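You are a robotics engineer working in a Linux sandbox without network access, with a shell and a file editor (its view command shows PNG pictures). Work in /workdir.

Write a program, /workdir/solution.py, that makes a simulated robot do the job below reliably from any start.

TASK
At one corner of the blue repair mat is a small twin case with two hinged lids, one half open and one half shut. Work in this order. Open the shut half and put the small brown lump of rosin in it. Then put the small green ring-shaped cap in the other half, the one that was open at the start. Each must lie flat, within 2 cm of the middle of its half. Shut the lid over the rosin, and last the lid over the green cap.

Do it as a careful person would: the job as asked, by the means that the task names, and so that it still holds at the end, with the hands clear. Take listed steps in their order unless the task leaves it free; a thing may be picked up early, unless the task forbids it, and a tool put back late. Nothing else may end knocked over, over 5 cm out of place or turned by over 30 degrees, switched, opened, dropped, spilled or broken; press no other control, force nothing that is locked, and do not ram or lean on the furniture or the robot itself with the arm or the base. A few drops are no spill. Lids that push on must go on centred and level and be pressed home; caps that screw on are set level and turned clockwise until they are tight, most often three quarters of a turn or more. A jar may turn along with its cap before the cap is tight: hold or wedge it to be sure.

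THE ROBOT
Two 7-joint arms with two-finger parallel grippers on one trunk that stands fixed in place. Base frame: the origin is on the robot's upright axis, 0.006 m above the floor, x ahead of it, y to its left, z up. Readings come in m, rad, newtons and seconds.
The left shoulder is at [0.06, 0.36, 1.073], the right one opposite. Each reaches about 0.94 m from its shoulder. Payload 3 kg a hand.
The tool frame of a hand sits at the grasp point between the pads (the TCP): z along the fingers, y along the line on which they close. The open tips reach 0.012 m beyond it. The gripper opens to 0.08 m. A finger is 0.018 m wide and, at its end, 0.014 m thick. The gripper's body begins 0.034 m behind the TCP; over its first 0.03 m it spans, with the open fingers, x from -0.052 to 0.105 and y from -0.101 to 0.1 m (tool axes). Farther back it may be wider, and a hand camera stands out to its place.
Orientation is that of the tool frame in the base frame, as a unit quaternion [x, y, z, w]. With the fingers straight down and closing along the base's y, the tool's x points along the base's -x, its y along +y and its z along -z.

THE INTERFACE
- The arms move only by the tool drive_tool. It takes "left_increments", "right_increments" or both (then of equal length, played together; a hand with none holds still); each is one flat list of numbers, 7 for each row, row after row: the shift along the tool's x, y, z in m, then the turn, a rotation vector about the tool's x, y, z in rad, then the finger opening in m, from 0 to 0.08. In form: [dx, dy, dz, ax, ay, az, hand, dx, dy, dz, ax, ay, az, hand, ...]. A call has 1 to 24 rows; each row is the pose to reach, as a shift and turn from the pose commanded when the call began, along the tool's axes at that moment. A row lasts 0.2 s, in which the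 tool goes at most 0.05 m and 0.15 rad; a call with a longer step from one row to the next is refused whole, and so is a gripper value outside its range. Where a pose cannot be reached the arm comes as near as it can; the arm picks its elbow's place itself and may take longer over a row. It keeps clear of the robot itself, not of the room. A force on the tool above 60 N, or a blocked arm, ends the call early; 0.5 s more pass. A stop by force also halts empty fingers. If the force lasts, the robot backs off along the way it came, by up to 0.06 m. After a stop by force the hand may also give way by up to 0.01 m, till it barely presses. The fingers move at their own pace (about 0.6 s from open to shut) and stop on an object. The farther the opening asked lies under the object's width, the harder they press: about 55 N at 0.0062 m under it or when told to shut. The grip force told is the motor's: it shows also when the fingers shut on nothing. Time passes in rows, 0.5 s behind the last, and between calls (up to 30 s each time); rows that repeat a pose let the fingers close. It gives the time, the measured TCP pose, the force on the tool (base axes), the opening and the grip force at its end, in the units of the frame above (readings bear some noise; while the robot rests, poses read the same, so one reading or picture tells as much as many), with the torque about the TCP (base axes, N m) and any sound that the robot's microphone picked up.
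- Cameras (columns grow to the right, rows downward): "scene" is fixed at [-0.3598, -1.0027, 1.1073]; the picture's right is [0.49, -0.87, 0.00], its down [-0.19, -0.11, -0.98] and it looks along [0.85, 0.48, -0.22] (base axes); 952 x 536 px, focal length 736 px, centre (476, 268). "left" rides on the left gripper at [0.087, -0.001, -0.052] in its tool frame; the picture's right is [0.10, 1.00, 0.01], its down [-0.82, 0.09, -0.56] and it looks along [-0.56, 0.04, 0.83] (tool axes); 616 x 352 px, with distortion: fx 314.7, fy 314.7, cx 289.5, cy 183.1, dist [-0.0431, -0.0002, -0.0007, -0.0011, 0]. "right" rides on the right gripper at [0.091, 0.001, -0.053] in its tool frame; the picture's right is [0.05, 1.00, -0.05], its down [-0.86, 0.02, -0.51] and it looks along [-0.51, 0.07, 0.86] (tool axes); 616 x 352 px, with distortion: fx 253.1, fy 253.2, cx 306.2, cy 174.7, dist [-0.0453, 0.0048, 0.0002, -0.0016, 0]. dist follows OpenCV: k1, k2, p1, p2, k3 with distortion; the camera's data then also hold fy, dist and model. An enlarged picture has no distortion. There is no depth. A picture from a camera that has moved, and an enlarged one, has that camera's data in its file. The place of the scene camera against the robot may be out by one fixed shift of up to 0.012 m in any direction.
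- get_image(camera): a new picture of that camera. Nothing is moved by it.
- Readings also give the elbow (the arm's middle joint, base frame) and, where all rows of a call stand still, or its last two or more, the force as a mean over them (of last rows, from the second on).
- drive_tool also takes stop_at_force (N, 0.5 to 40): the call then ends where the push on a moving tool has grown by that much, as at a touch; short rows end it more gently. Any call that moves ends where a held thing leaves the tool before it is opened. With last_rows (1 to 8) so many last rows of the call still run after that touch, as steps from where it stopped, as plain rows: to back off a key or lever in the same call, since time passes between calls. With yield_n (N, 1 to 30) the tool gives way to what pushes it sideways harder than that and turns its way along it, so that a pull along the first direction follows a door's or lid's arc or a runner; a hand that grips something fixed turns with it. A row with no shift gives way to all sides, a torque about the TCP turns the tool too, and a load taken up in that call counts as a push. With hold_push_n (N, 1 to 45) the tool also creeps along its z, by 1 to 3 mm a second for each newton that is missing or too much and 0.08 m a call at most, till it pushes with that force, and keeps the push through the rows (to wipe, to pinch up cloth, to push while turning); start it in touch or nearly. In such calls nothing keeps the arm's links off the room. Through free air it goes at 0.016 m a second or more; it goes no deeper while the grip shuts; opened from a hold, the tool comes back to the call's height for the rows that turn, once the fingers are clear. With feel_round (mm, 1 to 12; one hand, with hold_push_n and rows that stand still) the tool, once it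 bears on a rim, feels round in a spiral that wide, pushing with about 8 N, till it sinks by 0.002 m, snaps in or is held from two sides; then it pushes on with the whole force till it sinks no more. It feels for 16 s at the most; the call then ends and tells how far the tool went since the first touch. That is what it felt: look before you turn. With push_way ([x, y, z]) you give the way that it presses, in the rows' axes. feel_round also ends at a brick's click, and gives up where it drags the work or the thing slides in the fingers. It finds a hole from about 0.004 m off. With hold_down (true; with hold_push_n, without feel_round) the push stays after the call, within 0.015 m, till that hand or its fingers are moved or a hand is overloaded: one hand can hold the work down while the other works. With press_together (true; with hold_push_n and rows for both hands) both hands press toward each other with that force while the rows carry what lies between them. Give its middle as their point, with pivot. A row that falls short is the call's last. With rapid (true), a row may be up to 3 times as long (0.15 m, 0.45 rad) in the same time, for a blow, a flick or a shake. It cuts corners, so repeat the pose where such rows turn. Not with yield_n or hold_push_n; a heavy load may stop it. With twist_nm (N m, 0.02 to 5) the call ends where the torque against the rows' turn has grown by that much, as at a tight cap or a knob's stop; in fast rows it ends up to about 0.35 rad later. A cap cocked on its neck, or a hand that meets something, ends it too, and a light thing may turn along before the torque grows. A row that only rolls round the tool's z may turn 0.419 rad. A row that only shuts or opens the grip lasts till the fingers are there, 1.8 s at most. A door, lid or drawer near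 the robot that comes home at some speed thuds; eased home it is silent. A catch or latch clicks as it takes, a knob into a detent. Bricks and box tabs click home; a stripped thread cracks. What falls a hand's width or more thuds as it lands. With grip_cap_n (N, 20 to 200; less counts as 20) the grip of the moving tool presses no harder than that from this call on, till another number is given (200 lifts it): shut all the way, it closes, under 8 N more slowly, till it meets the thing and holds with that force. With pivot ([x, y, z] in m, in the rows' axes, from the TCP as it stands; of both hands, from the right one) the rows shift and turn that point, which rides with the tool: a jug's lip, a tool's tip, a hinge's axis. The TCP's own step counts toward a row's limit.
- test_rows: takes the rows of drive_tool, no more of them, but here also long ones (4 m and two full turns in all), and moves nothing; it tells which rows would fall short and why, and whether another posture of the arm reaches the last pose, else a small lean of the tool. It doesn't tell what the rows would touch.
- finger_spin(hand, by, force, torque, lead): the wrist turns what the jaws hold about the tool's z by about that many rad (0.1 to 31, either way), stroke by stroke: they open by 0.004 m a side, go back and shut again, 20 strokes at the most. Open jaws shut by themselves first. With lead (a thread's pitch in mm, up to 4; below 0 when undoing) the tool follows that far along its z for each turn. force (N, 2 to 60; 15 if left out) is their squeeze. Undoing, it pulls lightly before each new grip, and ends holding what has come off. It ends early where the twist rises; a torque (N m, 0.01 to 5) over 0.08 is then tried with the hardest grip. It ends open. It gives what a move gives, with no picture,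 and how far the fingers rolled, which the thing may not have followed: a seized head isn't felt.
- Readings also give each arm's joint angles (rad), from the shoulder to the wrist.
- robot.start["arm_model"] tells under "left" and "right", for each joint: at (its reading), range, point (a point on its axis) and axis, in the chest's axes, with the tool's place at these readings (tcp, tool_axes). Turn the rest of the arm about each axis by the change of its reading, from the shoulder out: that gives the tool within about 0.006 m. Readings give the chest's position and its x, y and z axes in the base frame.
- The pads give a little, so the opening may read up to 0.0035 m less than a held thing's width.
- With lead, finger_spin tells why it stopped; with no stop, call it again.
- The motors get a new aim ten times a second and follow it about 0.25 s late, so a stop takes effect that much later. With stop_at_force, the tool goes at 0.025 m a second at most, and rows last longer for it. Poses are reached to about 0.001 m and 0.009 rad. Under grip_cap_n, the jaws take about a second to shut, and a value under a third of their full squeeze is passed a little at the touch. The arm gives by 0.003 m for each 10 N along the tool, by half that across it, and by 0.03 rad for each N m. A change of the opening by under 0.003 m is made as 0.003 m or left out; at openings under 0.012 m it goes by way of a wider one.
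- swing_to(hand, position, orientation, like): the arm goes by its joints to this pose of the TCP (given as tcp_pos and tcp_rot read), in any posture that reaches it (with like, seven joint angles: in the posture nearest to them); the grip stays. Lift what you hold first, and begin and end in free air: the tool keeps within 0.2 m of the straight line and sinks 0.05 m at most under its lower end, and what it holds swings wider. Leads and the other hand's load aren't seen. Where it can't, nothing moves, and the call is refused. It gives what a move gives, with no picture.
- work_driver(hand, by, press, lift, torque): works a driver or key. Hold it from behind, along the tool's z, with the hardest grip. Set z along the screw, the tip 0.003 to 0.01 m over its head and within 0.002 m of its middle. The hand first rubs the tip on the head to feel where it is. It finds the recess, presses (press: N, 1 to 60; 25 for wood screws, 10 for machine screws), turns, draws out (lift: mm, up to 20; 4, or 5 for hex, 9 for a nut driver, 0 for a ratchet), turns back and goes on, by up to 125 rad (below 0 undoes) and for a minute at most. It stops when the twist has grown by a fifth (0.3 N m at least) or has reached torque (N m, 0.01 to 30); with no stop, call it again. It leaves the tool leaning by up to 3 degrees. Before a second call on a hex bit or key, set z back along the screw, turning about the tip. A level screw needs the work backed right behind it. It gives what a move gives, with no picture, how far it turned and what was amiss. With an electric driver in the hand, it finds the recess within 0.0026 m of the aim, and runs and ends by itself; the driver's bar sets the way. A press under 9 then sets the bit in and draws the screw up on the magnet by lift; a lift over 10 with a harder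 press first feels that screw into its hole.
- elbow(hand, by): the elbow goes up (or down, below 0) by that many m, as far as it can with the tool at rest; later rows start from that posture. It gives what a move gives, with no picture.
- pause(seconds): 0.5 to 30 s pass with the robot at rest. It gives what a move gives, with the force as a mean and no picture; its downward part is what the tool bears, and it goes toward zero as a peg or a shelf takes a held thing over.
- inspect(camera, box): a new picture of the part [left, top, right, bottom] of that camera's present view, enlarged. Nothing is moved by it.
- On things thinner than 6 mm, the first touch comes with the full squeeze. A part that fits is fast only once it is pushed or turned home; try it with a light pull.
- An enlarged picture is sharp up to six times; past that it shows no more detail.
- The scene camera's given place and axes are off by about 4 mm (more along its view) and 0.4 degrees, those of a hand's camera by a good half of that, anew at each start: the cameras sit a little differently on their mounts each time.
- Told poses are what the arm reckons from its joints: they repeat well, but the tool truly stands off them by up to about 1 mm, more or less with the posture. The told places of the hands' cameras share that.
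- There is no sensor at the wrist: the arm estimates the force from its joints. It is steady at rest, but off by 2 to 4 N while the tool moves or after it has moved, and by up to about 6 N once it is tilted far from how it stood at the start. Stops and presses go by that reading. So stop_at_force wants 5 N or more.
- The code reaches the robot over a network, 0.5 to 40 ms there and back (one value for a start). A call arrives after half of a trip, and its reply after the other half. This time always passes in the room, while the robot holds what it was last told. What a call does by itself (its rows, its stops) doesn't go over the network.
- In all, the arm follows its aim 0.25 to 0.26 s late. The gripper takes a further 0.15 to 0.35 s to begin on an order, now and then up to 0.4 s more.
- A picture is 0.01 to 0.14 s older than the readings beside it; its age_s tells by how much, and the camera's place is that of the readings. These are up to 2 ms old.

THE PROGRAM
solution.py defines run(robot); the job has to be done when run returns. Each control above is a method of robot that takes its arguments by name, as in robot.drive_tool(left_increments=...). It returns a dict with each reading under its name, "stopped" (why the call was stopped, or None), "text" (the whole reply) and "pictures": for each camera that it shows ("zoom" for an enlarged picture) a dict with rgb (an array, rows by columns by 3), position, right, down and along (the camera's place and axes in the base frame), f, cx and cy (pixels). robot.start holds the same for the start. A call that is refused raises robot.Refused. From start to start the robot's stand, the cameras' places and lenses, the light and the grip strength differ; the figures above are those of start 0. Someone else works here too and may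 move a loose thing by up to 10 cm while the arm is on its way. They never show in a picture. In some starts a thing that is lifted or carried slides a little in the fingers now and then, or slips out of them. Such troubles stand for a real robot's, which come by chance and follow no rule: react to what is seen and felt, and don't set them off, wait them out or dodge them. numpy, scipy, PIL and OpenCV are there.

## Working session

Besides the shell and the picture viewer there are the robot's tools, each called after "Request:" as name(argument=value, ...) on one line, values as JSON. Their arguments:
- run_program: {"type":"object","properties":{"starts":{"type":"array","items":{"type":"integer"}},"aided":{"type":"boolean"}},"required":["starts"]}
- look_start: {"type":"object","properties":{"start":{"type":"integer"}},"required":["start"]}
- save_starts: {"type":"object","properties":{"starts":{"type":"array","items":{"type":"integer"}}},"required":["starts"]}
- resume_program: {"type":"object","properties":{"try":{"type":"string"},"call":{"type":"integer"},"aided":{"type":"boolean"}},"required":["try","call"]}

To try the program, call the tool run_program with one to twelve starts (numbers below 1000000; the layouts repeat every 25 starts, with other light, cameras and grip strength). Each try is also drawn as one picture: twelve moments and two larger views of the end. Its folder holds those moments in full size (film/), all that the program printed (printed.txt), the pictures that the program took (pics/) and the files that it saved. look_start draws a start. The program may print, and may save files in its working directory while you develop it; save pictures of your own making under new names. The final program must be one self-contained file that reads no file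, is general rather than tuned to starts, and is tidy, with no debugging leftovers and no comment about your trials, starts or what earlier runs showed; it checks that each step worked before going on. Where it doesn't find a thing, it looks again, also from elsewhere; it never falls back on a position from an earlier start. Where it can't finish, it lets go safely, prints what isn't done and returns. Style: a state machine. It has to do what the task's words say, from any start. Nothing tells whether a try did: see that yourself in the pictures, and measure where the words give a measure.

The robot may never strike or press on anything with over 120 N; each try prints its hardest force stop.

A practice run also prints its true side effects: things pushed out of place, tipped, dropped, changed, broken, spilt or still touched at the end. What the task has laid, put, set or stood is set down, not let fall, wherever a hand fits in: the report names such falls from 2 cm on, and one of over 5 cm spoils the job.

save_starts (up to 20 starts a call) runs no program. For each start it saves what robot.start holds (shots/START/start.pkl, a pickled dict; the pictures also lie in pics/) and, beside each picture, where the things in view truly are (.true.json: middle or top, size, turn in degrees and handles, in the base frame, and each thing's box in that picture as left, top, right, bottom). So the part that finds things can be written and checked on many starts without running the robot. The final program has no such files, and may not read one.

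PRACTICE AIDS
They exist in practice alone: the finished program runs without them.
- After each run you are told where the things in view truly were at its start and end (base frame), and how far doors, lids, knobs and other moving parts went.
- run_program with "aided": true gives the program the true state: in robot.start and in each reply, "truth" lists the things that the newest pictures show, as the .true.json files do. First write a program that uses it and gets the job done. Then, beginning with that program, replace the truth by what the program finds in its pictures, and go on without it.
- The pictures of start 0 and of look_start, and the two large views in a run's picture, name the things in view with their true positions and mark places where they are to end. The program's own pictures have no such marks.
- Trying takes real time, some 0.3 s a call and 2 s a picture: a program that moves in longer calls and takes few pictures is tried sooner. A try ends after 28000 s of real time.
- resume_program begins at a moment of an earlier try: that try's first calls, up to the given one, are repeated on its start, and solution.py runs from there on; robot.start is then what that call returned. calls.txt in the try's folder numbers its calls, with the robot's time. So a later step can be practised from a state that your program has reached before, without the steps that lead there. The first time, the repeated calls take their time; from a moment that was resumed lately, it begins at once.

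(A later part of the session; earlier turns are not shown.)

Request:
run_program(starts=[5,34,35,36,37,38,39,50], aided=true)

```text
start 5: the program ran to its end; ended at 205 s after 144 calls; force stops 0; side effects: none; picture: runs/034_start5/film.png
truly, at the start (base frame, m): right screw box lid middle [0.82, -0.237, 0.783], turned to -0.0 degrees (shut 0.0, open 110.0); rosin lump middle [0.698, -0.193, 0.779], turned -133.0 degrees; silicone repair mat middle [0.639, -0.249, 0.778], turned -132.0 degrees; green tube cap middle [0.643, -0.151, 0.777], turned -122.0 degrees; left screw box lid middle [0.879, -0.218, 0.804], turned to 110.0 degrees (shut 0.0, open 110.0); alcohol bottle cap middle [0.784, -0.046, 0.952], turned -43.0 degrees; laptop lid middle [0.608, -0.72, 0.997], turned to 122.0 degrees (shut 0.0, open 130.0); alcohol bottle middle [0.784, -0.046, 0.862], turned -43.0 degrees; nozzle cap middle [0.66, -0.502, 0.889], turned 179.0 degrees; laptop's Fn key middle [0.611, -0.548, 0.846], slid to -0.0 (shut 0.0, open 0.002); laptop's Home key middle [0.597, -0.563, 0.846], slid to -0.0 (shut 0.0, open 0.002); laptop's Shift key middle [0.63, -0.556, 0.854], slid to -0.0 (shut 0.0, open 0.002); laptop's Z key middle [0.606, -0.581, 0.854], slid to -0.0 (shut 0.0, open 0.002); laptop's Ctrl key middle [0.626, -0.532, 0.846], slid to -0.0 (shut 0.0, open 0.002); laptop's Alt key middle [0.582, -0.579, 0.846], slid to -0.0 (shut 0.0, open 0.002); laptop's A key middle [0.628, -0.587, 0.862], slid to -0.0 (shut 0.0, open 0.002)
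truly, at the end (base frame, m): right screw box lid middle [0.821, -0.234, 0.783], turned to 0.0 degrees (shut 0.0, open 110.0); rosin lump middle [0.819, -0.23, 0.779], turned 134.0 degrees; silicone repair mat middle [0.64, -0.247, 0.778], turned -131.0 degrees; green tube cap middle [0.853, -0.192, 0.777], turned -120.0 degrees; left screw box lid middle [0.857, -0.193, 0.783], turned to -0.0 degrees (shut 0.0, open 110.0); alcohol bottle cap middle [0.784, -0.046, 0.952], turned -43.0 degrees; spare logic board middle [0.782, -0.214, 0.777], turned -130.0 degrees; phone back cover middle [0.725, -0.12, 0.779], turned -132.0 degrees; camera module middle [0.793, -0.193, 0.777], turned 58.0 degrees; SIM tray middle [0.724, -0.099, 0.778], turned -144.0 degrees; alcohol bottle middle [0.784, -0.046, 0.862], turned -43.0 degrees; spare charging board middle [0.817, -0.171, 0.777], turned -155.0 degrees; opened phone middle [0.523, -0.263, 0.781], turned -136.0 degrees; board cover plate middle [0.827, -0.147, 0.779], turned -138.0 degrees; old phone battery middle [0.515, -0.271, 0.781], turned -136.0 degrees; toothpick middle [0.633, -0.426, 0.776], turned -47.0 degrees
truly, parts that move: right screw box lid turns from 0 (shut) to 110 (open) degrees: -0 at the start, -0 to 105 on the way, 0 at the end; left screw box lid turns from 0 (shut) to 110 (open) degrees: 110 at the start, -0 to 110 on the way, -0 at the end; laptop lid turns from 0 (shut) to 130 (open) degrees: 122 at the start, 122 to 122 on the way, 122 at the end; laptop's Fn key slides from 0 (shut) to 2 (open) mm: -0 at the start, -0 to -0 on the way, -0 at the end; laptop's Home key slides from 0 (shut) to 2 (open) mm: -0 at the start, -0 to -0 on the way, -0 at the end; laptop's Shift key slides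 from 0 (shut) to 2 (open) mm: -0 at the start, -0 to -0 on the way, -0 at the end; laptop's Z key slides from 0 (shut) to 2 (open) mm: -0 at the start, -0 to -0 on the way, -0 at the end; laptop's Ctrl key slides from 0 (shut) to 2 (open) mm: -0 at the start, -0 to -0 on the way, -0 at the end
Done.

start 34: the program ran to its end; ended at 176 s after 120 calls; force stops 0; side effects: none; picture: runs/034_start34/film.png
truly, at the start (base frame, m): right screw box lid middle [0.791, -0.399, 0.787], turned to -0.0 degrees (shut 0.0, open 110.0); rosin lump middle [0.676, -0.339, 0.783], turned -141.0 degrees; silicone repair mat middle [0.61, -0.387, 0.782], turned -140.0 degrees; green tube cap middle [0.628, -0.289, 0.782], turned -137.0 degrees; left screw box lid middle [0.85, -0.386, 0.809], turned to 102.4 degrees (shut 0.0, open 110.0); curved paper cutting middle [0.299, -0.496, 0.78], its own corners [[0.287, -0.484, 0.78], [0.282, -0.486, 0.78], [0.307, -0.515, 0.78], [0.317, -0.504, 0.78]], 100% lying open; yellow-capped screwdriver middle [0.39, -0.438, 0.784], turned 151.0 degrees; bamboo toothbrush middle [0.422, -0.472, 0.787], turned -23.0 degrees; plastic pry sheet middle [0.335, -0.541, 0.78], its own corners [[0.341, -0.51, 0.78], [0.303, -0.537, 0.78], [0.346, -0.585, 0.78], [0.376, -0.549, 0.78]], 100% lying open; green screwdriver middle [0.417, -0.482, 0.784], turned 154.0 degrees; computer mouse middle [0.268, -0.582, 0.796], turned -137.0 degrees; mouse wheel middle [0.285, -0.6, 0.798], turned to -0.0 degrees (shut 0.0, open 360.0); long paper cutting middle [0.379, -0.553, 0.779], its own corners [[0.381, -0.514, 0.777], [0.356, -0.585, 0.78], [0.368, -0.585, 0.78], [0.397, -0.531, 0.777]], 100% lying open; old phone battery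 middle [0.482, -0.391, 0.785], turned -144.0 degrees; opened phone middle [0.491, -0.385, 0.785], turned -144.0 degrees; pointed paper cutting middle [0.318, -0.603, 0.78], its own corners [[0.31, -0.591, 0.78], [0.299, -0.6, 0.78], [0.33, -0.613, 0.78], [0.331, -0.611, 0.78]], 100% lying open
truly, at the end (base frame, m): right screw box lid middle [0.791, -0.399, 0.787], turned to -0.0 degrees (shut 0.0, open 110.0); rosin lump middle [0.789, -0.396, 0.783], turned 124.0 degrees; silicone repair mat middle [0.61, -0.386, 0.782], turned -140.0 degrees; green tube cap middle [0.829, -0.362, 0.782], turned -136.0 degrees; left screw box lid middle [0.832, -0.364, 0.787], turned to -0.0 degrees (shut 0.0, open 110.0); spare logic board middle [0.755, -0.374, 0.781], turned -138.0 degrees; alcohol bottle cap middle [0.779, -0.2, 0.956], turned -41.0 degrees; camera module middle [0.769, -0.355, 0.781], turned 49.0 degrees; phone back cover middle [0.712, -0.273, 0.784], turned -140.0 degrees; SIM tray middle [0.714, -0.252, 0.782], turned -152.0 degrees; spare charging board middle [0.795, -0.337, 0.781], turned -163.0 degrees; alcohol bottle middle [0.779, -0.2, 0.866], turned -41.0 degrees; board cover plate middle [0.809, -0.315, 0.783], turned -147.0 degrees; opened phone middle [0.491, -0.385, 0.785], turned -144.0 degrees; old phone battery middle [0.482, -0.391, 0.785], turned -144.0 degrees; toothpick middle [0.577, -0.562, 0.781], turned -55.0 degrees
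truly, parts that move: right screw box lid turns from 0 (shut) to 110 (open) degrees: -0 at the start, -0 to 105.1 on the way, -0 at the end; left screw box lid turns from 0 (shut) to 110 (open) degrees: 102.4 at the start, -0 to 102.4 on the way, -0 at the end; mouse wheel turns from 0 (shut) to 360 (open) degrees: -0 at the start, -0 to -0 on the way, -0 at the end; left desk drawer slides from 0 (shut) to 310 (open) mm: 0 at the start, 0 to 0 on the way, 0 at the end
Done.

start 35: the program ran to its end; ended at 187 s after 129 calls; force stops 0; side effects: none; picture: runs/034_start35/film.png
truly, at the start (base frame, m): right screw box lid middle [0.705, 0.122, 0.795], turned to -0.0 degrees (shut 0.0, open 110.0); rosin lump middle [0.581, 0.083, 0.791], turned -96.0 degrees; silicone repair mat middle [0.569, 0.002, 0.79], turned -94.0 degrees; green tube cap middle [0.506, 0.081, 0.79], turned -86.0 degrees; left screw box lid middle [0.737, 0.173, 0.818], turned to 102.6 degrees (shut 0.0, open 110.0); alcohol bottle cap middle [0.56, 0.252, 0.964], turned -6.0 degrees; nozzle cap middle [0.739, -0.186, 0.902], turned -144.0 degrees; laptop's Ctrl key middle [0.73, -0.231, 0.858], slid to -0.0 (shut 0.0, open 0.002); laptop's Shift key middle [0.748, -0.246, 0.866], slid to -0.0 (shut 0.0, open 0.002); laptop's Fn key middle [0.728, -0.251, 0.858], slid to -0.0 (shut 0.0, open 0.002); laptop's Caps key middle [0.768, -0.243, 0.874], slid to -0.0 (shut 0.0, open 0.002); laptop's Tab key middle [0.787, -0.242, 0.883], slid to -0.0 (shut 0.0, open 0.002); laptop's Home key middle [0.726, -0.272, 0.858], slid to -0.0 (shut 0.0, open 0.002); laptop's A key middle [0.765, -0.273, 0.874], slid to -0.0 (shut 0.0, open 0.002); laptop's Z key middle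 [0.744, -0.281, 0.866], slid to -0.0 (shut 0.0, open 0.002); laptop's Q key middle [0.784, -0.27, 0.883], slid to -0.0 (shut 0.0, open 0.002)
truly, at the end (base frame, m): right screw box lid middle [0.704, 0.122, 0.795], turned to -0.0 degrees (shut 0.0, open 110.0); rosin lump middle [0.7, 0.123, 0.791], turned 169.0 degrees; silicone repair mat middle [0.568, 0.002, 0.79], turned -94.0 degrees; green tube cap middle [0.705, 0.175, 0.79], turned -84.0 degrees; left screw box lid middle [0.708, 0.176, 0.795], turned to -0.0 degrees (shut 0.0, open 110.0); alcohol bottle cap middle [0.56, 0.252, 0.964], turned -6.0 degrees; spare logic board middle [0.66, 0.115, 0.789], turned -93.0 degrees; phone back cover middle [0.558, 0.155, 0.792], turned -95.0 degrees; camera module middle [0.657, 0.138, 0.79], turned 94.0 degrees; SIM tray middle [0.545, 0.171, 0.79], turned -107.0 degrees; alcohol bottle middle [0.56, 0.252, 0.875], turned -6.0 degrees; spare charging board middle [0.662, 0.17, 0.79], turned -118.0 degrees; board cover plate middle [0.656, 0.195, 0.792], turned -102.0 degrees; opened phone middle [0.483, -0.081, 0.793], turned -99.0 degrees; old phone battery middle [0.482, -0.092, 0.793], turned -99.0 degrees; toothpick middle [0.669, -0.144, 0.789], turned -10.0 degrees
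truly, parts that move: right screw box lid turns from 0 (shut) to 110 (open) degrees: -0 at the start, -0 to 108.6 on the way, -0 at the end; left screw box lid turns from 0 (shut) to 110 (open) degrees: 102.6 at the start, -0 to 102.6 on the way, -0 at the end; laptop's Ctrl key slides from 0 (shut) to 2 (open) mm: -0 at the start, -0 to -0 on the way, -0 at the end; laptop's Shift key slides from 0 (shut) to 2 (open) mm: -0 at the start, -0 to -0 on the way, -0 at the end; laptop's Fn key slides from 0 (shut) to 2 (open) mm: -0 at the start, -0 to -0 on the way, -0 at the end; laptop's Caps key slides from 0 (shut) to 2 (open) mm: -0 at the start, -0 to -0 on the way, -0 at the end; laptop's Tab key slides from 0 (shut) to 2 (open) mm: -0 at the start, -0 to -0 on the way, -0 at the end; laptop's Home key slides from 0 (shut) to 2 (open) mm: -0 at the start, -0 to -0 on the way, -0 at the end
Done.

start 36: the program ran to its end; ended at 190 s after 121 calls; force stops 0; side effects: none; picture: runs/034_start36/film.png
truly, at the start (base frame, m): right screw box lid middle [0.825, -0.313, 0.799], turned to -0.0 degrees (shut 0.0, open 110.0); rosin lump middle [0.706, -0.263, 0.795], turned -136.0 degrees; silicone repair mat middle [0.644, -0.317, 0.795], turned -134.0 degrees; green tube cap middle [0.649, -0.222, 0.794], turned 40.0 degrees; left screw box lid middle [0.884, -0.295, 0.822], turned to 105.2 degrees (shut 0.0, open 110.0); nozzle cap middle [0.654, -0.57, 0.906], turned 176.0 degrees; laptop's Fn key middle [0.603, -0.613, 0.862], slid to -0.0 (shut 0.0, open 0.002); laptop's Ctrl key middle [0.618, -0.599, 0.862], slid to -0.0 (shut 0.0, open 0.002); laptop's Home key middle [0.588, -0.628, 0.862], slid to -0.0 (shut 0.0,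 open 0.002); laptop's Alt key middle [0.572, -0.643, 0.862], slid to -0.0 (shut 0.0, open 0.002); laptop's Shift key middle [0.621, -0.622, 0.871], slid to -0.0 (shut 0.0, open 0.002); laptop's Z key middle [0.596, -0.647, 0.871], slid to -0.0 (shut 0.0, open 0.002); laptop lid middle [0.591, -0.786, 1.014], turned to 122.0 degrees (shut 0.0, open 130.0); laptop's X key middle [0.58, -0.662, 0.871], slid to -0.0 (shut 0.0, open 0.002); laptop's Caps key middle [0.638, -0.633, 0.879], slid to -0.0 (shut 0.0, open 0.002); green screwdriver middle [0.461, -0.43, 0.796], turned 160.0 degrees
truly, at the end (base frame, m): right screw box lid middle [0.824, -0.313, 0.799], turned to -0.0 degrees (shut 0.0, open 110.0); rosin lump middle [0.822, -0.31, 0.795], turned 132.0 degrees; silicone repair mat middle [0.643, -0.317, 0.795], turned -134.0 degrees; green tube cap middle [0.859, -0.272, 0.794], turned 40.0 degrees; left screw box lid middle [0.862, -0.275, 0.799], turned to -0.0 degrees (shut 0.0, open 110.0); spare logic board middle [0.786, -0.291, 0.794], turned -133.0 degrees; alcohol bottle cap middle [0.798, -0.12, 0.968], turned -46.0 degrees; phone back cover middle [0.734, -0.194, 0.796], turned -135.0 degrees; camera module middle [0.799, -0.271, 0.794], turned 54.0 degrees; SIM tray middle [0.735, -0.174, 0.794], turned -147.0 degrees; spare charging board middle [0.823, -0.25, 0.794], turned -158.0 degrees; alcohol bottle middle [0.798, -0.12, 0.879], turned -46.0 degrees; opened phone middle [0.525, -0.326, 0.797], turned -139.0 degrees; board cover plate middle [0.835, -0.227, 0.796], turned -142.0 degrees; old phone battery middle [0.516, -0.333, 0.798], turned -139.0 degrees; toothpick middle [0.626, -0.494, 0.793], turned -50.0 degrees
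truly, parts that move: right screw box lid turns from 0 (shut) to 110 (open) degrees: -0 at the start, -0 to 104.9 on the way, -0 at the end; left screw box lid turns from 0 (shut) to 110 (open) degrees: 105.2 at the start, -0 to 105.2 on the way, -0 at the end; laptop's Fn key slides from 0 (shut) to 2 (open) mm: -0 at the start, -0 to -0 on the way, -0 at the end; laptop's Ctrl key slides from 0 (shut) to 2 (open) mm: -0 at the start, -0 to -0 on the way, -0 at the end; laptop's Home key slides from 0 (shut) to 2 (open) mm: -0 at the start, -0 to -0 on the way, -0 at the end; laptop's Alt key slides from 0 (shut) to 2 (open) mm: -0 at the start, -0 to -0 on the way, -0 at the end; laptop's Shift key slides from 0 (shut) to 2 (open) mm: -0 at the start, -0 to -0 on the way, -0 at the end; laptop's Z key slides from 0 (shut) to 2 (open) mm: -0 at the start, -0 to -0 on the way, -0 at the end
Done.

start 37: the program ran to its end; ended at 179 s after 117 calls; force stops 0; side effects: none; picture: runs/034_start37/film.png
truly, at the start (base frame, m): right screw box lid middle [0.858, -0.3, 0.785], turned to -0.0 degrees (shut 0.0, open 110.0); rosin lump middle [0.737, -0.255, 0.781], turned -134.0 degrees; silicone repair mat middle [0.677, -0.311, 0.78], turned -132.0 degrees; green tube cap middle [0.679, -0.21, 0.779], turned -117.0 degrees; left screw box lid middle [0.917, -0.281, 0.806], turned to 110.0 degrees (shut 0.0, open 110.0); yellow-capped screwdriver middle [0.466, -0.39, 0.782], turned 159.0 degrees; bamboo toothbrush middle [0.502, -0.42, 0.785], turned -15.0 degrees; alcohol bottle cap middle [0.823, -0.106, 0.954], turned -52.0 degrees; old phone battery middle [0.551, -0.332, 0.783], turned -137.0 degrees; green screwdriver middle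 [0.498, -0.431, 0.782], turned 162.0 degrees; opened phone middle [0.559, -0.325, 0.783], turned -137.0 degrees; nozzle cap middle [0.697, -0.564, 0.891], turned 178.0 degrees; curved paper cutting middle [0.384, -0.461, 0.777], its own corners [[0.37, -0.45, 0.777], [0.365, -0.452, 0.777], [0.394, -0.478, 0.777], [0.402, -0.466, 0.777]], 100% lying open; long paper cutting middle [0.47, -0.506, 0.776], its own corners [[0.467, -0.467, 0.774], [0.452, -0.541, 0.778], [0.463, -0.539, 0.777], [0.485, -0.482, 0.775]], 100% lying open; plastic pry sheet middle [0.425, -0.5, 0.778], its own corners [[0.427, -0.468, 0.778], [0.393, -0.5, 0.778], [0.441, -0.542, 0.778], [0.467, -0.503, 0.778]], 100% lying open; front camera module middle [0.596, -0.486, 0.78], turned -84.0 degrees
truly, at the end (base frame, m): right screw box lid middle [0.857, -0.3, 0.785], turned to 0.0 degrees (shut 0.0, open 110.0); rosin lump middle [0.853, -0.298, 0.781], turned 134.0 degrees; silicone repair mat middle [0.676, -0.311, 0.78], turned -132.0 degrees; green tube cap middle [0.89, -0.258, 0.779], turned -116.0 degrees; left screw box lid middle [0.893, -0.26, 0.785], turned to -0.0 degrees (shut 0.0, open 110.0); spare logic board middle [0.818, -0.279, 0.779], turned -131.0 degrees; alcohol bottle cap middle [0.823, -0.106, 0.954], turned -52.0 degrees; phone back cover middle [0.762, -0.185, 0.781], turned -133.0 degrees; camera module middle [0.83, -0.259, 0.779], turned 56.0 degrees; SIM tray middle [0.762, -0.164, 0.78], turned -145.0 degrees; spare charging board middle [0.853, -0.237, 0.779], turned -156.0 degrees; alcohol bottle middle [0.824, -0.105, 0.864], turned -52.0 degrees; opened phone middle [0.558, -0.325, 0.783], turned -137.0 degrees; board cover plate middle [0.864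, -0.213, 0.781], turned -140.0 degrees; old phone battery middle [0.55, -0.332, 0.783], turned -137.0 degrees; toothpick middle [0.666, -0.489, 0.778], turned -48.0 degrees
truly, parts that move: right screw box lid turns from 0 (shut) to 110 (open) degrees: -0 at the start, -0 to 105.4 on the way, 0 at the end; left screw box lid turns from 0 (shut) to 110 (open) degrees: 110 at the start, -0 to 110 on the way, -0 at the end; left desk drawer slides from 0 (shut) to 310 (open) mm: 0 at the start, 0 to 0 on the way, 0 at the end
Done.

start 38: the program ran to its end; ended at 184 s after 117 calls; force stops 0; side effects: none; picture: runs/034_start38/film.png
truly, at the start (base frame, m): right screw box lid middle [0.687, 0.101, 0.787], turned to -0.0 degrees (shut 0.0, open 110.0); rosin lump middle [0.568, 0.049, 0.783], turned -90.0 degrees; silicone repair mat middle [0.564, -0.032, 0.783], turned -88.0 degrees; green tube cap middle [0.503, 0.037, 0.782], turned 79.0 degrees; left screw box lid middle [0.714, 0.156, 0.81], turned to 102.9 degrees (shut 0.0, open 110.0); alcohol bottle cap middle [0.525, 0.218, 0.957], turned -3.0 degrees; alcohol bottle middle [0.525, 0.218, 0.867], turned -3.0 degrees; nozzle cap middle [0.754, -0.201, 0.894], turned -138.0 degrees; laptop's Ctrl key middle [0.749, -0.247, 0.851], slid to -0.0 (shut 0.0, open 0.002); laptop's Fn key middle [0.749, -0.268, 0.851], slid to -0.0 (shut 0.0, open 0.002); laptop's Shift key middle [0.769, -0.26, 0.859], slid to -0.0 (shut 0.0, open 0.002); laptop's Caps key middle [0.788, -0.255, 0.867], slid to -0.0 (shut 0.0, open 0.002); laptop's Home key middle [0.749, -0.288, 0.851], slid to -0.0 (shut 0.0, open 0.002); laptop's Tab key middle [0.807, -0.252, 0.875], slid to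 -0.0 (shut 0.0, open 0.002); laptop's Z key middle [0.769, -0.296, 0.859], slid to -0.0 (shut 0.0, open 0.002); laptop's A key middle [0.788, -0.285, 0.867], slid to -0.0 (shut 0.0, open 0.002)
truly, at the end (base frame, m): right screw box lid middle [0.686, 0.1, 0.787], turned to 0.0 degrees (shut 0.0, open 110.0); silicone repair mat middle [0.563, -0.033, 0.783], turned -88.0 degrees; left screw box lid middle [0.684, 0.154, 0.787], turned to -0.0 degrees (shut 0.0, open 110.0); alcohol bottle cap middle [0.525, 0.218, 0.957], turned -3.0 degrees; spare logic board middle [0.643, 0.088, 0.782], turned -87.0 degrees; phone back cover middle [0.537, 0.118, 0.784], turned -89.0 degrees; camera module middle [0.638, 0.111, 0.782], turned 100.0 degrees; SIM tray middle [0.523, 0.133, 0.782], turned -101.0 degrees; spare charging board middle [0.64, 0.143, 0.782], turned -112.0 degrees; alcohol bottle middle [0.525, 0.218, 0.867], turned -3.0 degrees; opened phone middle [0.487, -0.125, 0.786], turned -93.0 degrees; board cover plate middle [0.631, 0.168, 0.784], turned -96.0 degrees; old phone battery middle [0.487, -0.136, 0.786], turned -93.0 degrees; toothpick middle [0.679, -0.168, 0.781], turned -4.0 degrees; antenna board middle [0.67, -0.179, 0.783], turned 3.0 degrees; nozzle cap middle [0.754, -0.201, 0.894], turned -138.0 degrees
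truly, parts that move: right screw box lid turns from 0 (shut) to 110 (open) degrees: -0 at the start, -0 to 105.3 on the way, 0 at the end; left screw box lid turns from 0 (shut) to 110 (open) degrees: 102.9 at the start, -0 to 102.9 on the way, -0 at the end; laptop's Ctrl key slides from 0 (shut) to 2 (open) mm: -0 at the start, -0 to -0 on the way, -0 at the end; laptop's Fn key slides from 0 (shut) to 2 (open) mm: -0 at the start, -0 to -0 on the way, -0 at the end; laptop's Shift key slides from 0 (shut) to 2 (open) mm: -0 at the start, -0 to -0 on the way, -0 at the end; laptop's Caps key slides from 0 (shut) to 2 (open) mm: -0 at the start, -0 to -0 on the way, -0 at the end; laptop's Home key slides from 0 (shut) to 2 (open) mm: -0 at the start, -0 to -0 on the way, -0 at the end; laptop's Tab key slides from 0 (shut) to 2 (open) mm: -0 at the start, -0 to -0 on the way, -0 at the end
Done.

start 39: the program ran to its end; ended at 156 s after 111 calls; force stops 0; side effects: none; picture: runs/034_start39/film.png
truly, at the start (base frame, m): right screw box lid middle [0.767, -0.296, 0.791], turned to -0.0 degrees (shut 0.0, open 110.0); rosin lump middle [0.645, -0.25, 0.787], turned -134.0 degrees; silicone repair mat middle [0.585, -0.305, 0.786], turned -133.0 degrees; green tube cap middle [0.592, -0.205, 0.786], turned 35.0 degrees; left screw box lid middle [0.825, -0.277, 0.813], turned to 106.1 degrees (shut 0.0, open 110.0); nozzle cap middle [0.603, -0.559, 0.898], turned 178.0 degrees; laptop's Fn key middle [0.553, -0.603, 0.854], slid to -0.0 (shut 0.0, open 0.002); laptop's Ctrl key middle [0.568, -0.588, 0.854], slid to -0.0 (shut 0.0, open 0.002); laptop's Home key middle [0.539, -0.618, 0.854], slid to -0.0 (shut 0.0, open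 0.002); green screwdriver middle [0.406, -0.424, 0.788], turned 161.0 degrees; laptop's Alt key middle [0.523, -0.634, 0.854], slid to -0.0 (shut 0.0, open 0.002); bamboo toothbrush middle [0.409, -0.413, 0.791], turned -16.0 degrees; laptop's Shift key middle [0.572, -0.612, 0.862], slid to -0.0 (shut 0.0, open 0.002); laptop's Z key middle [0.547, -0.637, 0.862], slid to -0.0 (shut 0.0, open 0.002); yellow-capped screwdriver middle [0.374, -0.383, 0.788], turned 158.0 degrees; laptop's X key middle [0.532, -0.653, 0.862], slid to -0.0 (shut 0.0, open 0.002)
truly, at the end (base frame, m): right screw box lid middle [0.766, -0.296, 0.791], turned to -0.0 degrees (shut 0.0, open 110.0); rosin lump middle [0.763, -0.293, 0.787], turned 135.0 degrees; silicone repair mat middle [0.585, -0.306, 0.786], turned -133.0 degrees; green tube cap middle [0.8, -0.254, 0.786], turned 35.0 degrees; left screw box lid middle [0.802, -0.257, 0.791], turned to -0.0 degrees (shut 0.0, open 110.0); alcohol bottle cap middle [0.737, -0.107, 0.96], turned -41.0 degrees; spare logic board middle [0.727, -0.275, 0.785], turned -131.0 degrees; phone back cover middle [0.672, -0.18, 0.788], turned -133.0 degrees; camera module middle [0.739, -0.255, 0.786], turned 56.0 degrees; SIM tray middle [0.672, -0.16, 0.786], turned -145.0 degrees; alcohol bottle middle [0.737, -0.107, 0.871], turned -41.0 degrees; spare charging board middle [0.763, -0.233, 0.786], turned -156.0 degrees; board cover plate middle [0.774, -0.21, 0.788], turned -140.0 degrees; opened phone middle [0.467, -0.318, 0.789], turned -137.0 degrees; old phone battery middle [0.459, -0.326, 0.789], turned -137.0 degrees; toothpick middle [0.573, -0.483, 0.785], turned -48.0 degrees
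truly, parts that move: right screw box lid turns from 0 (shut) to 110 (open) degrees: -0 at the start, -0 to 106.6 on the way, -0 at the end; left screw box lid turns from 0 (shut) to 110 (open) degrees: 106.1 at the start, -0 to 106.2 on the way, -0 at the end; laptop's Fn key slides from 0 (shut) to 2 (open) mm: -0 at the start, -0 to -0 on the way, -0 at the end; laptop's Ctrl key slides from 0 (shut) to 2 (open) mm: -0 at the start, -0 to -0 on the way, -0 at the end; laptop's Home key slides from 0 (shut) to 2 (open) mm: -0 at the start, -0 to -0 on the way, -0 at the end; laptop's Alt key slides from 0 (shut) to 2 (open) mm: -0 at the start, -0 to -0 on the way, -0 at the end; laptop's Shift key slides from 0 (shut) to 2 (open) mm: -0 at the start, -0 to -0 on the way, -0 at the end; laptop's Z key slides from 0 (shut) to 2 (open) mm: -0 at the start, -0 to -0 on the way, -0 at the end
Done.

start 50: the program ran to its end; ended at 181 s after 110 calls; force stops 0; side effects: none; picture: runs/034_start50/film.png
truly, at the start (base frame, m): right screw box lid middle [0.47, -0.758, 0.785], turned to -0.0 degrees (shut 0.0, open 110.0); rosin lump middle [0.408, -0.644, 0.781], turned -175.0 degrees; silicone repair mat middle [0.326, -0.647, 0.78], turned -173.0 degrees; green tube cap middle [0.394, -0.573, 0.78], turned -21.0 degrees; left screw box lid middle [0.527, -0.782, 0.807], turned to 107.2 degrees (shut 0.0, open 110.0); alcohol bottle cap middle [0.572, -0.602, 0.954], turned -79.0 degrees; alcohol bottle middle [0.572, -0.602, 0.864], turned -79.0 degrees; opened phone middle [0.228, -0.58, 0.783], turned -178.0 degrees; SIM tray middle [0.488, -0.593, 0.78], turned 174.0 degrees; old phone battery middle [0.218, -0.581, 0.783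], turned -178.0 degrees; phone back cover middle [0.474, -0.609, 0.782], turned -174.0 degrees; spare logic board middle [0.455, -0.717, 0.779], turned -172.0 degrees; camera module middle [0.477, -0.709, 0.78], turned 15.0 degrees; yellow-capped screwdriver middle [0.115, -0.569, 0.782], turned 118.0 degrees; spare charging board middle [0.509, -0.708, 0.779], turned 163.0 degrees; board cover plate middle [0.532, -0.697, 0.781], turned 179.0 degrees
truly, at the end (base frame, m): right screw box lid middle [0.47, -0.757, 0.785], turned to -0.0 degrees (shut 0.0, open 110.0); silicone repair mat middle [0.326, -0.647, 0.78], turned -173.0 degrees; left screw box lid middle [0.523, -0.75, 0.785], turned to -0.0 degrees (shut 0.0, open 110.0); alcohol bottle cap middle [0.572, -0.602, 0.954], turned -79.0 degrees; spare logic board middle [0.454, -0.716, 0.779], turned -171.0 degrees; phone back cover middle [0.474, -0.608, 0.782], turned -174.0 degrees; camera module middle [0.476, -0.708, 0.78], turned 15.0 degrees; SIM tray middle [0.487, -0.592, 0.78], turned 175.0 degrees; alcohol bottle middle [0.572, -0.602, 0.864], turned -79.0 degrees; spare charging board middle [0.509, -0.707, 0.779], turned 163.0 degrees; opened phone middle [0.227, -0.579, 0.783], turned -178.0 degrees; board cover plate middle [0.532, -0.696, 0.781], turned 180.0 degrees; old phone battery middle [0.216, -0.58, 0.783], turned -178.0 degrees; toothpick middle [0.201, -0.774, 0.779], turned -88.0 degrees; nozzle cap middle [0.175, -0.851, 0.892], turned 137.0 degrees; antenna board middle [0.189, -0.766, 0.78], turned -81.0 degrees
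truly, parts that move: right screw box lid turns from 0 (shut) to 110 (open) degrees: -0 at the start, -0 to 106.2 on the way, -0 at the end; left screw box lid turns from 0 (shut) to 110 (open) degrees: 107.2 at the start, -0 to 107.2 on the way, -0 at the end; left desk drawer slides from 0 (shut) to 310 (open) mm: 0 at the start, 0 to 0 on the way, 0 at the end
Done.
```

```bash
cd /workdir && wc -l src/*.py && cat mk.sh && cat src/a_head.py src/b_vision.py
```

```text
   35 src/a_head.py
  168 src/b_vision.py
  252 src/c_fit.py
  249 src/d_arm.py
  605 src/e_job.py
 1309 total
#!/bin/bash
cd /workdir; cat src/*.py "$@" > solution.py; python3 -m py_compile solution.py
"""Puts the rosin and the green cap into the twin case on the repair mat and shuts both lids.

Places on the bench are given in the case frame: its origin lies on the hinge line between
the two halves, at the height of the case's rim; x runs from the lids' tabs to their hinges,
y along the hinges towards the narrow half, z up. All lengths are in metres.
"""
import collections
import copy
import itertools
from typing import NamedTuple

import cv2
import numpy as np
from scipy.optimize import least_squares, minimize
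from scipy.spatial.transform import Rotation

MM = 0.001
UP = np.array([0.0, 0.0, 1.0])


def mm(*values):
    return np.array(values, float) * MM


def unit(v):
    return np.asarray(v, float) / np.linalg.norm(v)


def turn(rotvec):
    return cv2.Rodrigues(np.asarray(rotvec, float))[0]


def rotvec_of(matrix):
    return Rotation.from_matrix(matrix).as_rotvec()


# ---------------------------------------------------------------- the shapes of the work

TABLE_Z, FLOOR_Z, TRAY_Z, RIM_Z, LID_Z = mm(-9.5, -5.8, -2.8, 0.0, 2.2)
LID_LENGTH, TAB_RADIUS = mm(46.5, 5.7)
HINGE = mm(0, 0, 0.8)
CASE_MIDDLE = mm(-35, -5, 0)
MAT_OUTLINE = mm([0, 68], [-300, 68], [-300, -382], [0, -382], [0, -283], [-80, -283],
                 [-94, -271], [-94, -60], [0, -60])
TRAYS = (mm(-83.5, -48.1, -60.6, -9.0), mm(-83.5, -48.1, -7.8, 40.2))
BOX_FRONT, BOX_BACK = mm(-47.5, -2.1)
WALL = 2.0 * MM


class Half(NamedTuple):
    """One half of the case, with the y of its two outer sides."""
    name: str
    right: float
    left: float

    @property
    def middle(self):
        return np.array([(BOX_FRONT + BOX_BACK) / 2, (self.right + self.left) / 2, FLOOR_Z])

    @property
    def inside(self):
        """The length and width between its walls."""
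        return np.array([BOX_BACK - BOX_FRONT, self.left - self.right]) - 2 * WALL


WIDE = Half("wide half", *mm(-57.7, 3.8))
NARROW = Half("narrow half", *mm(5.4, 47.3))


class Frame:
    """A level frame, given in the robot's base frame."""

    def __init__(self, x, y, z, yaw):
        self.origin = np.array([x, y, z])
        self.yaw = yaw
        self.axes = turn(UP * yaw)

    def to_base(self, points):
        return self.origin + np.asarray(points) @ self.axes.T

    def from_base(self, points):
        return (np.asarray(points) - self.origin) @ self.axes

    def moved(self, x, y, z, yaw=0.0):
        return Frame(*self.to_base([x, y, z]), self.yaw + yaw)


# ---------------------------------------------------------------- seeing

class View:
    """A picture with its camera. Pixel coordinates count from the first pixel's middle."""

    def __init__(self, picture):
        self.rgb = np.ascontiguousarray(picture["rgb"], dtype=np.uint8)
        self.position = np.array(picture["position"], float)
        self.axes = np.array([picture["right"], picture["down"], picture["along"]], float).T
        self.focal = np.array([picture["f"], picture.get("fy", picture["f"])], float)
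        self.centre = np.array([picture["cx"], picture["cy"]], float) - 0.5
        self.lens = np.array(picture.get("dist", np.zeros(5)), float)
        self.size = np.array(self.rgb.shape[1::-1])

    def remounted(self, mount):
        """The same view with the camera shifted and turned on its bracket."""
        view = copy.copy(self)
        view.position = self.position + self.axes @ mount[:3]
        view.axes = self.axes @ turn(mount[3:])
        return view

    def scale_at(self, point):
        """Pixels per metre at a point in the base frame."""
        return self.focal[0] / max((point - self.position) @ self.axes[:, 2], 0.03)

    def project(self, points):
        """Pixels of points in the base frame, and whether the picture covers them."""
        local = (points - self.position) @ self.axes
        depth = np.maximum(local[..., 2], 0.01)
        x, y = local[..., 0] / depth, local[..., 1] / depth
        k1, k2, p1, p2, k3 = self.lens
        r2 = np.minimum(x * x + y * y, 4.0)
        gain = 1 + r2 * (k1 + r2 * (k2 + r2 * k3))
        bent = np.stack([x * gain + 2 * p1 * x * y + p2 * (r2 + 2 * x * x),
                         y * gain + 2 * p2 * x * y + p1 * (r2 + 2 * y * y)], -1)
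        pixels = bent * self.focal + self.centre
        covered = (depth > 0.01) & (r2 < 4.0) & np.all((pixels >= 0) & (pixels <= self.size - 1), -1)
        return pixels, covered

    def sample(self, image, points):
        """Values of an image of this view at a two-dimensional array of points."""
        pixels, covered = self.project(points)
        return sample(image, pixels), covered


def sample(image, pixels):
    grid = np.clip(pixels, -1e4, 1e4).astype(np.float32)
    return cv2.remap(image, grid, None, cv2.INTER_LINEAR, borderMode=cv2.BORDER_REPLICATE)


def level_grid(xs, ys, z):
    x, y = np.meshgrid(xs, ys, indexing="ij")
    return np.stack([x, y, np.full_like(x, z)], -1)


def is_blue(rgb, least_saturation=90):
    hue, saturation, value = cv2.split(cv2.cvtColor(rgb, cv2.COLOR_RGB2HSV))
    return (hue > 86) & (hue < 115) & (saturation > least_saturation) & (value > 45)


def is_wood(rgb):
    hue, saturation, value = cv2.split(cv2.cvtColor(rgb, cv2.COLOR_RGB2HSV))
    return (hue > 6) & (hue < 34) & (saturation > 60) & (value > 70)


def mat_template(step):
    """Points on and round the mat, and for each how much it belongs to the mat (0 to 1)."""
    low, high = MAT_OUTLINE.min(0) - 0.06, MAT_OUTLINE.max(0) + 0.06
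    points = level_grid(np.arange(low[0], high[0], step), np.arange(low[1], high[1], step), FLOOR_Z)
    outline = MAT_OUTLINE.astype(np.float32)
    depth = [cv2.pointPolygonTest(outline, (float(x), float(y)), True) for x, y, _ in points.reshape(-1, 3)]
    return points, np.clip(np.reshape(depth, points.shape[:2]) / step + 0.5, 0, 1).astype(np.float32)


def mat_evidence(rgb):
    """Per pixel, the evidence for 'on the mat' and for 'beside it'. Clutter tells little."""
    blue, wood = is_blue(rgb, 150), is_wood(rgb)
    evidence = np.stack([1.2 * blue - 0.8 * wood - 0.2, 0.3 * wood - 1.0 * blue], -1)
    return cv2.GaussianBlur(evidence.astype(np.float32), (0, 0), 1.5)


def find_mat(views):
    """The case frame, to about a centimetre, from the mat's outline; None if it is not seen."""
    layers = [(view, mat_evidence(view.rgb)) for view in views]

    def evidence_at(points):
        samples = [view.sample(evidence, points) for view, evidence in layers]
        return sum(values * covered[..., None] for values, covered in samples)

    step, half = 0.012, 110
    points, inside = mat_template(step)
    weights = np.stack([inside, 1 - inside], -1)
    span = np.arange(-half, half) * step
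    guesses = []
    for z in np.arange(0.6, 0.96, 0.025):
        plan = evidence_at(level_grid(span, span, z))
        for degrees in range(-180, 180, 6):
            turned = cv2.warpAffine(plan, cv2.getRotationMatrix2D((half, half), -degrees, 1), plan.shape[:2])
            _, score, _, (column, row) = cv2.minMaxLoc(cv2.matchTemplate(turned, weights, cv2.TM_CCORR))
            yaw = np.radians(degrees)
            origin = turn(UP * yaw) @ (np.array([span[row], span[column], z]) - points[0, 0])
            guesses.append((score, np.append(origin, yaw)))
    points, inside = mat_template(0.004)
    weights = np.stack([inside, 1 - inside], -1)

    def misfit(pose):
        return -float(np.sum(evidence_at(Frame(*pose).to_base(points)) * weights))

    fits = []
    for _, pose in sorted(guesses, key=lambda guess: -guess[0])[:3]:
        simplex = pose + np.vstack([np.zeros(4), np.diag([0.012, 0.012, 0.012, 0.04])])
        fits.append(minimize(misfit, pose, method="Nelder-Mead",
                             options={"initial_simplex": simplex, "xatol": 3e-4, "fatol": 1.0}))
    best = min(fits, key=lambda fit: fit.fun)
    return Frame(*best.x) if -best.fun > 0.3 * inside.sum() else None
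```

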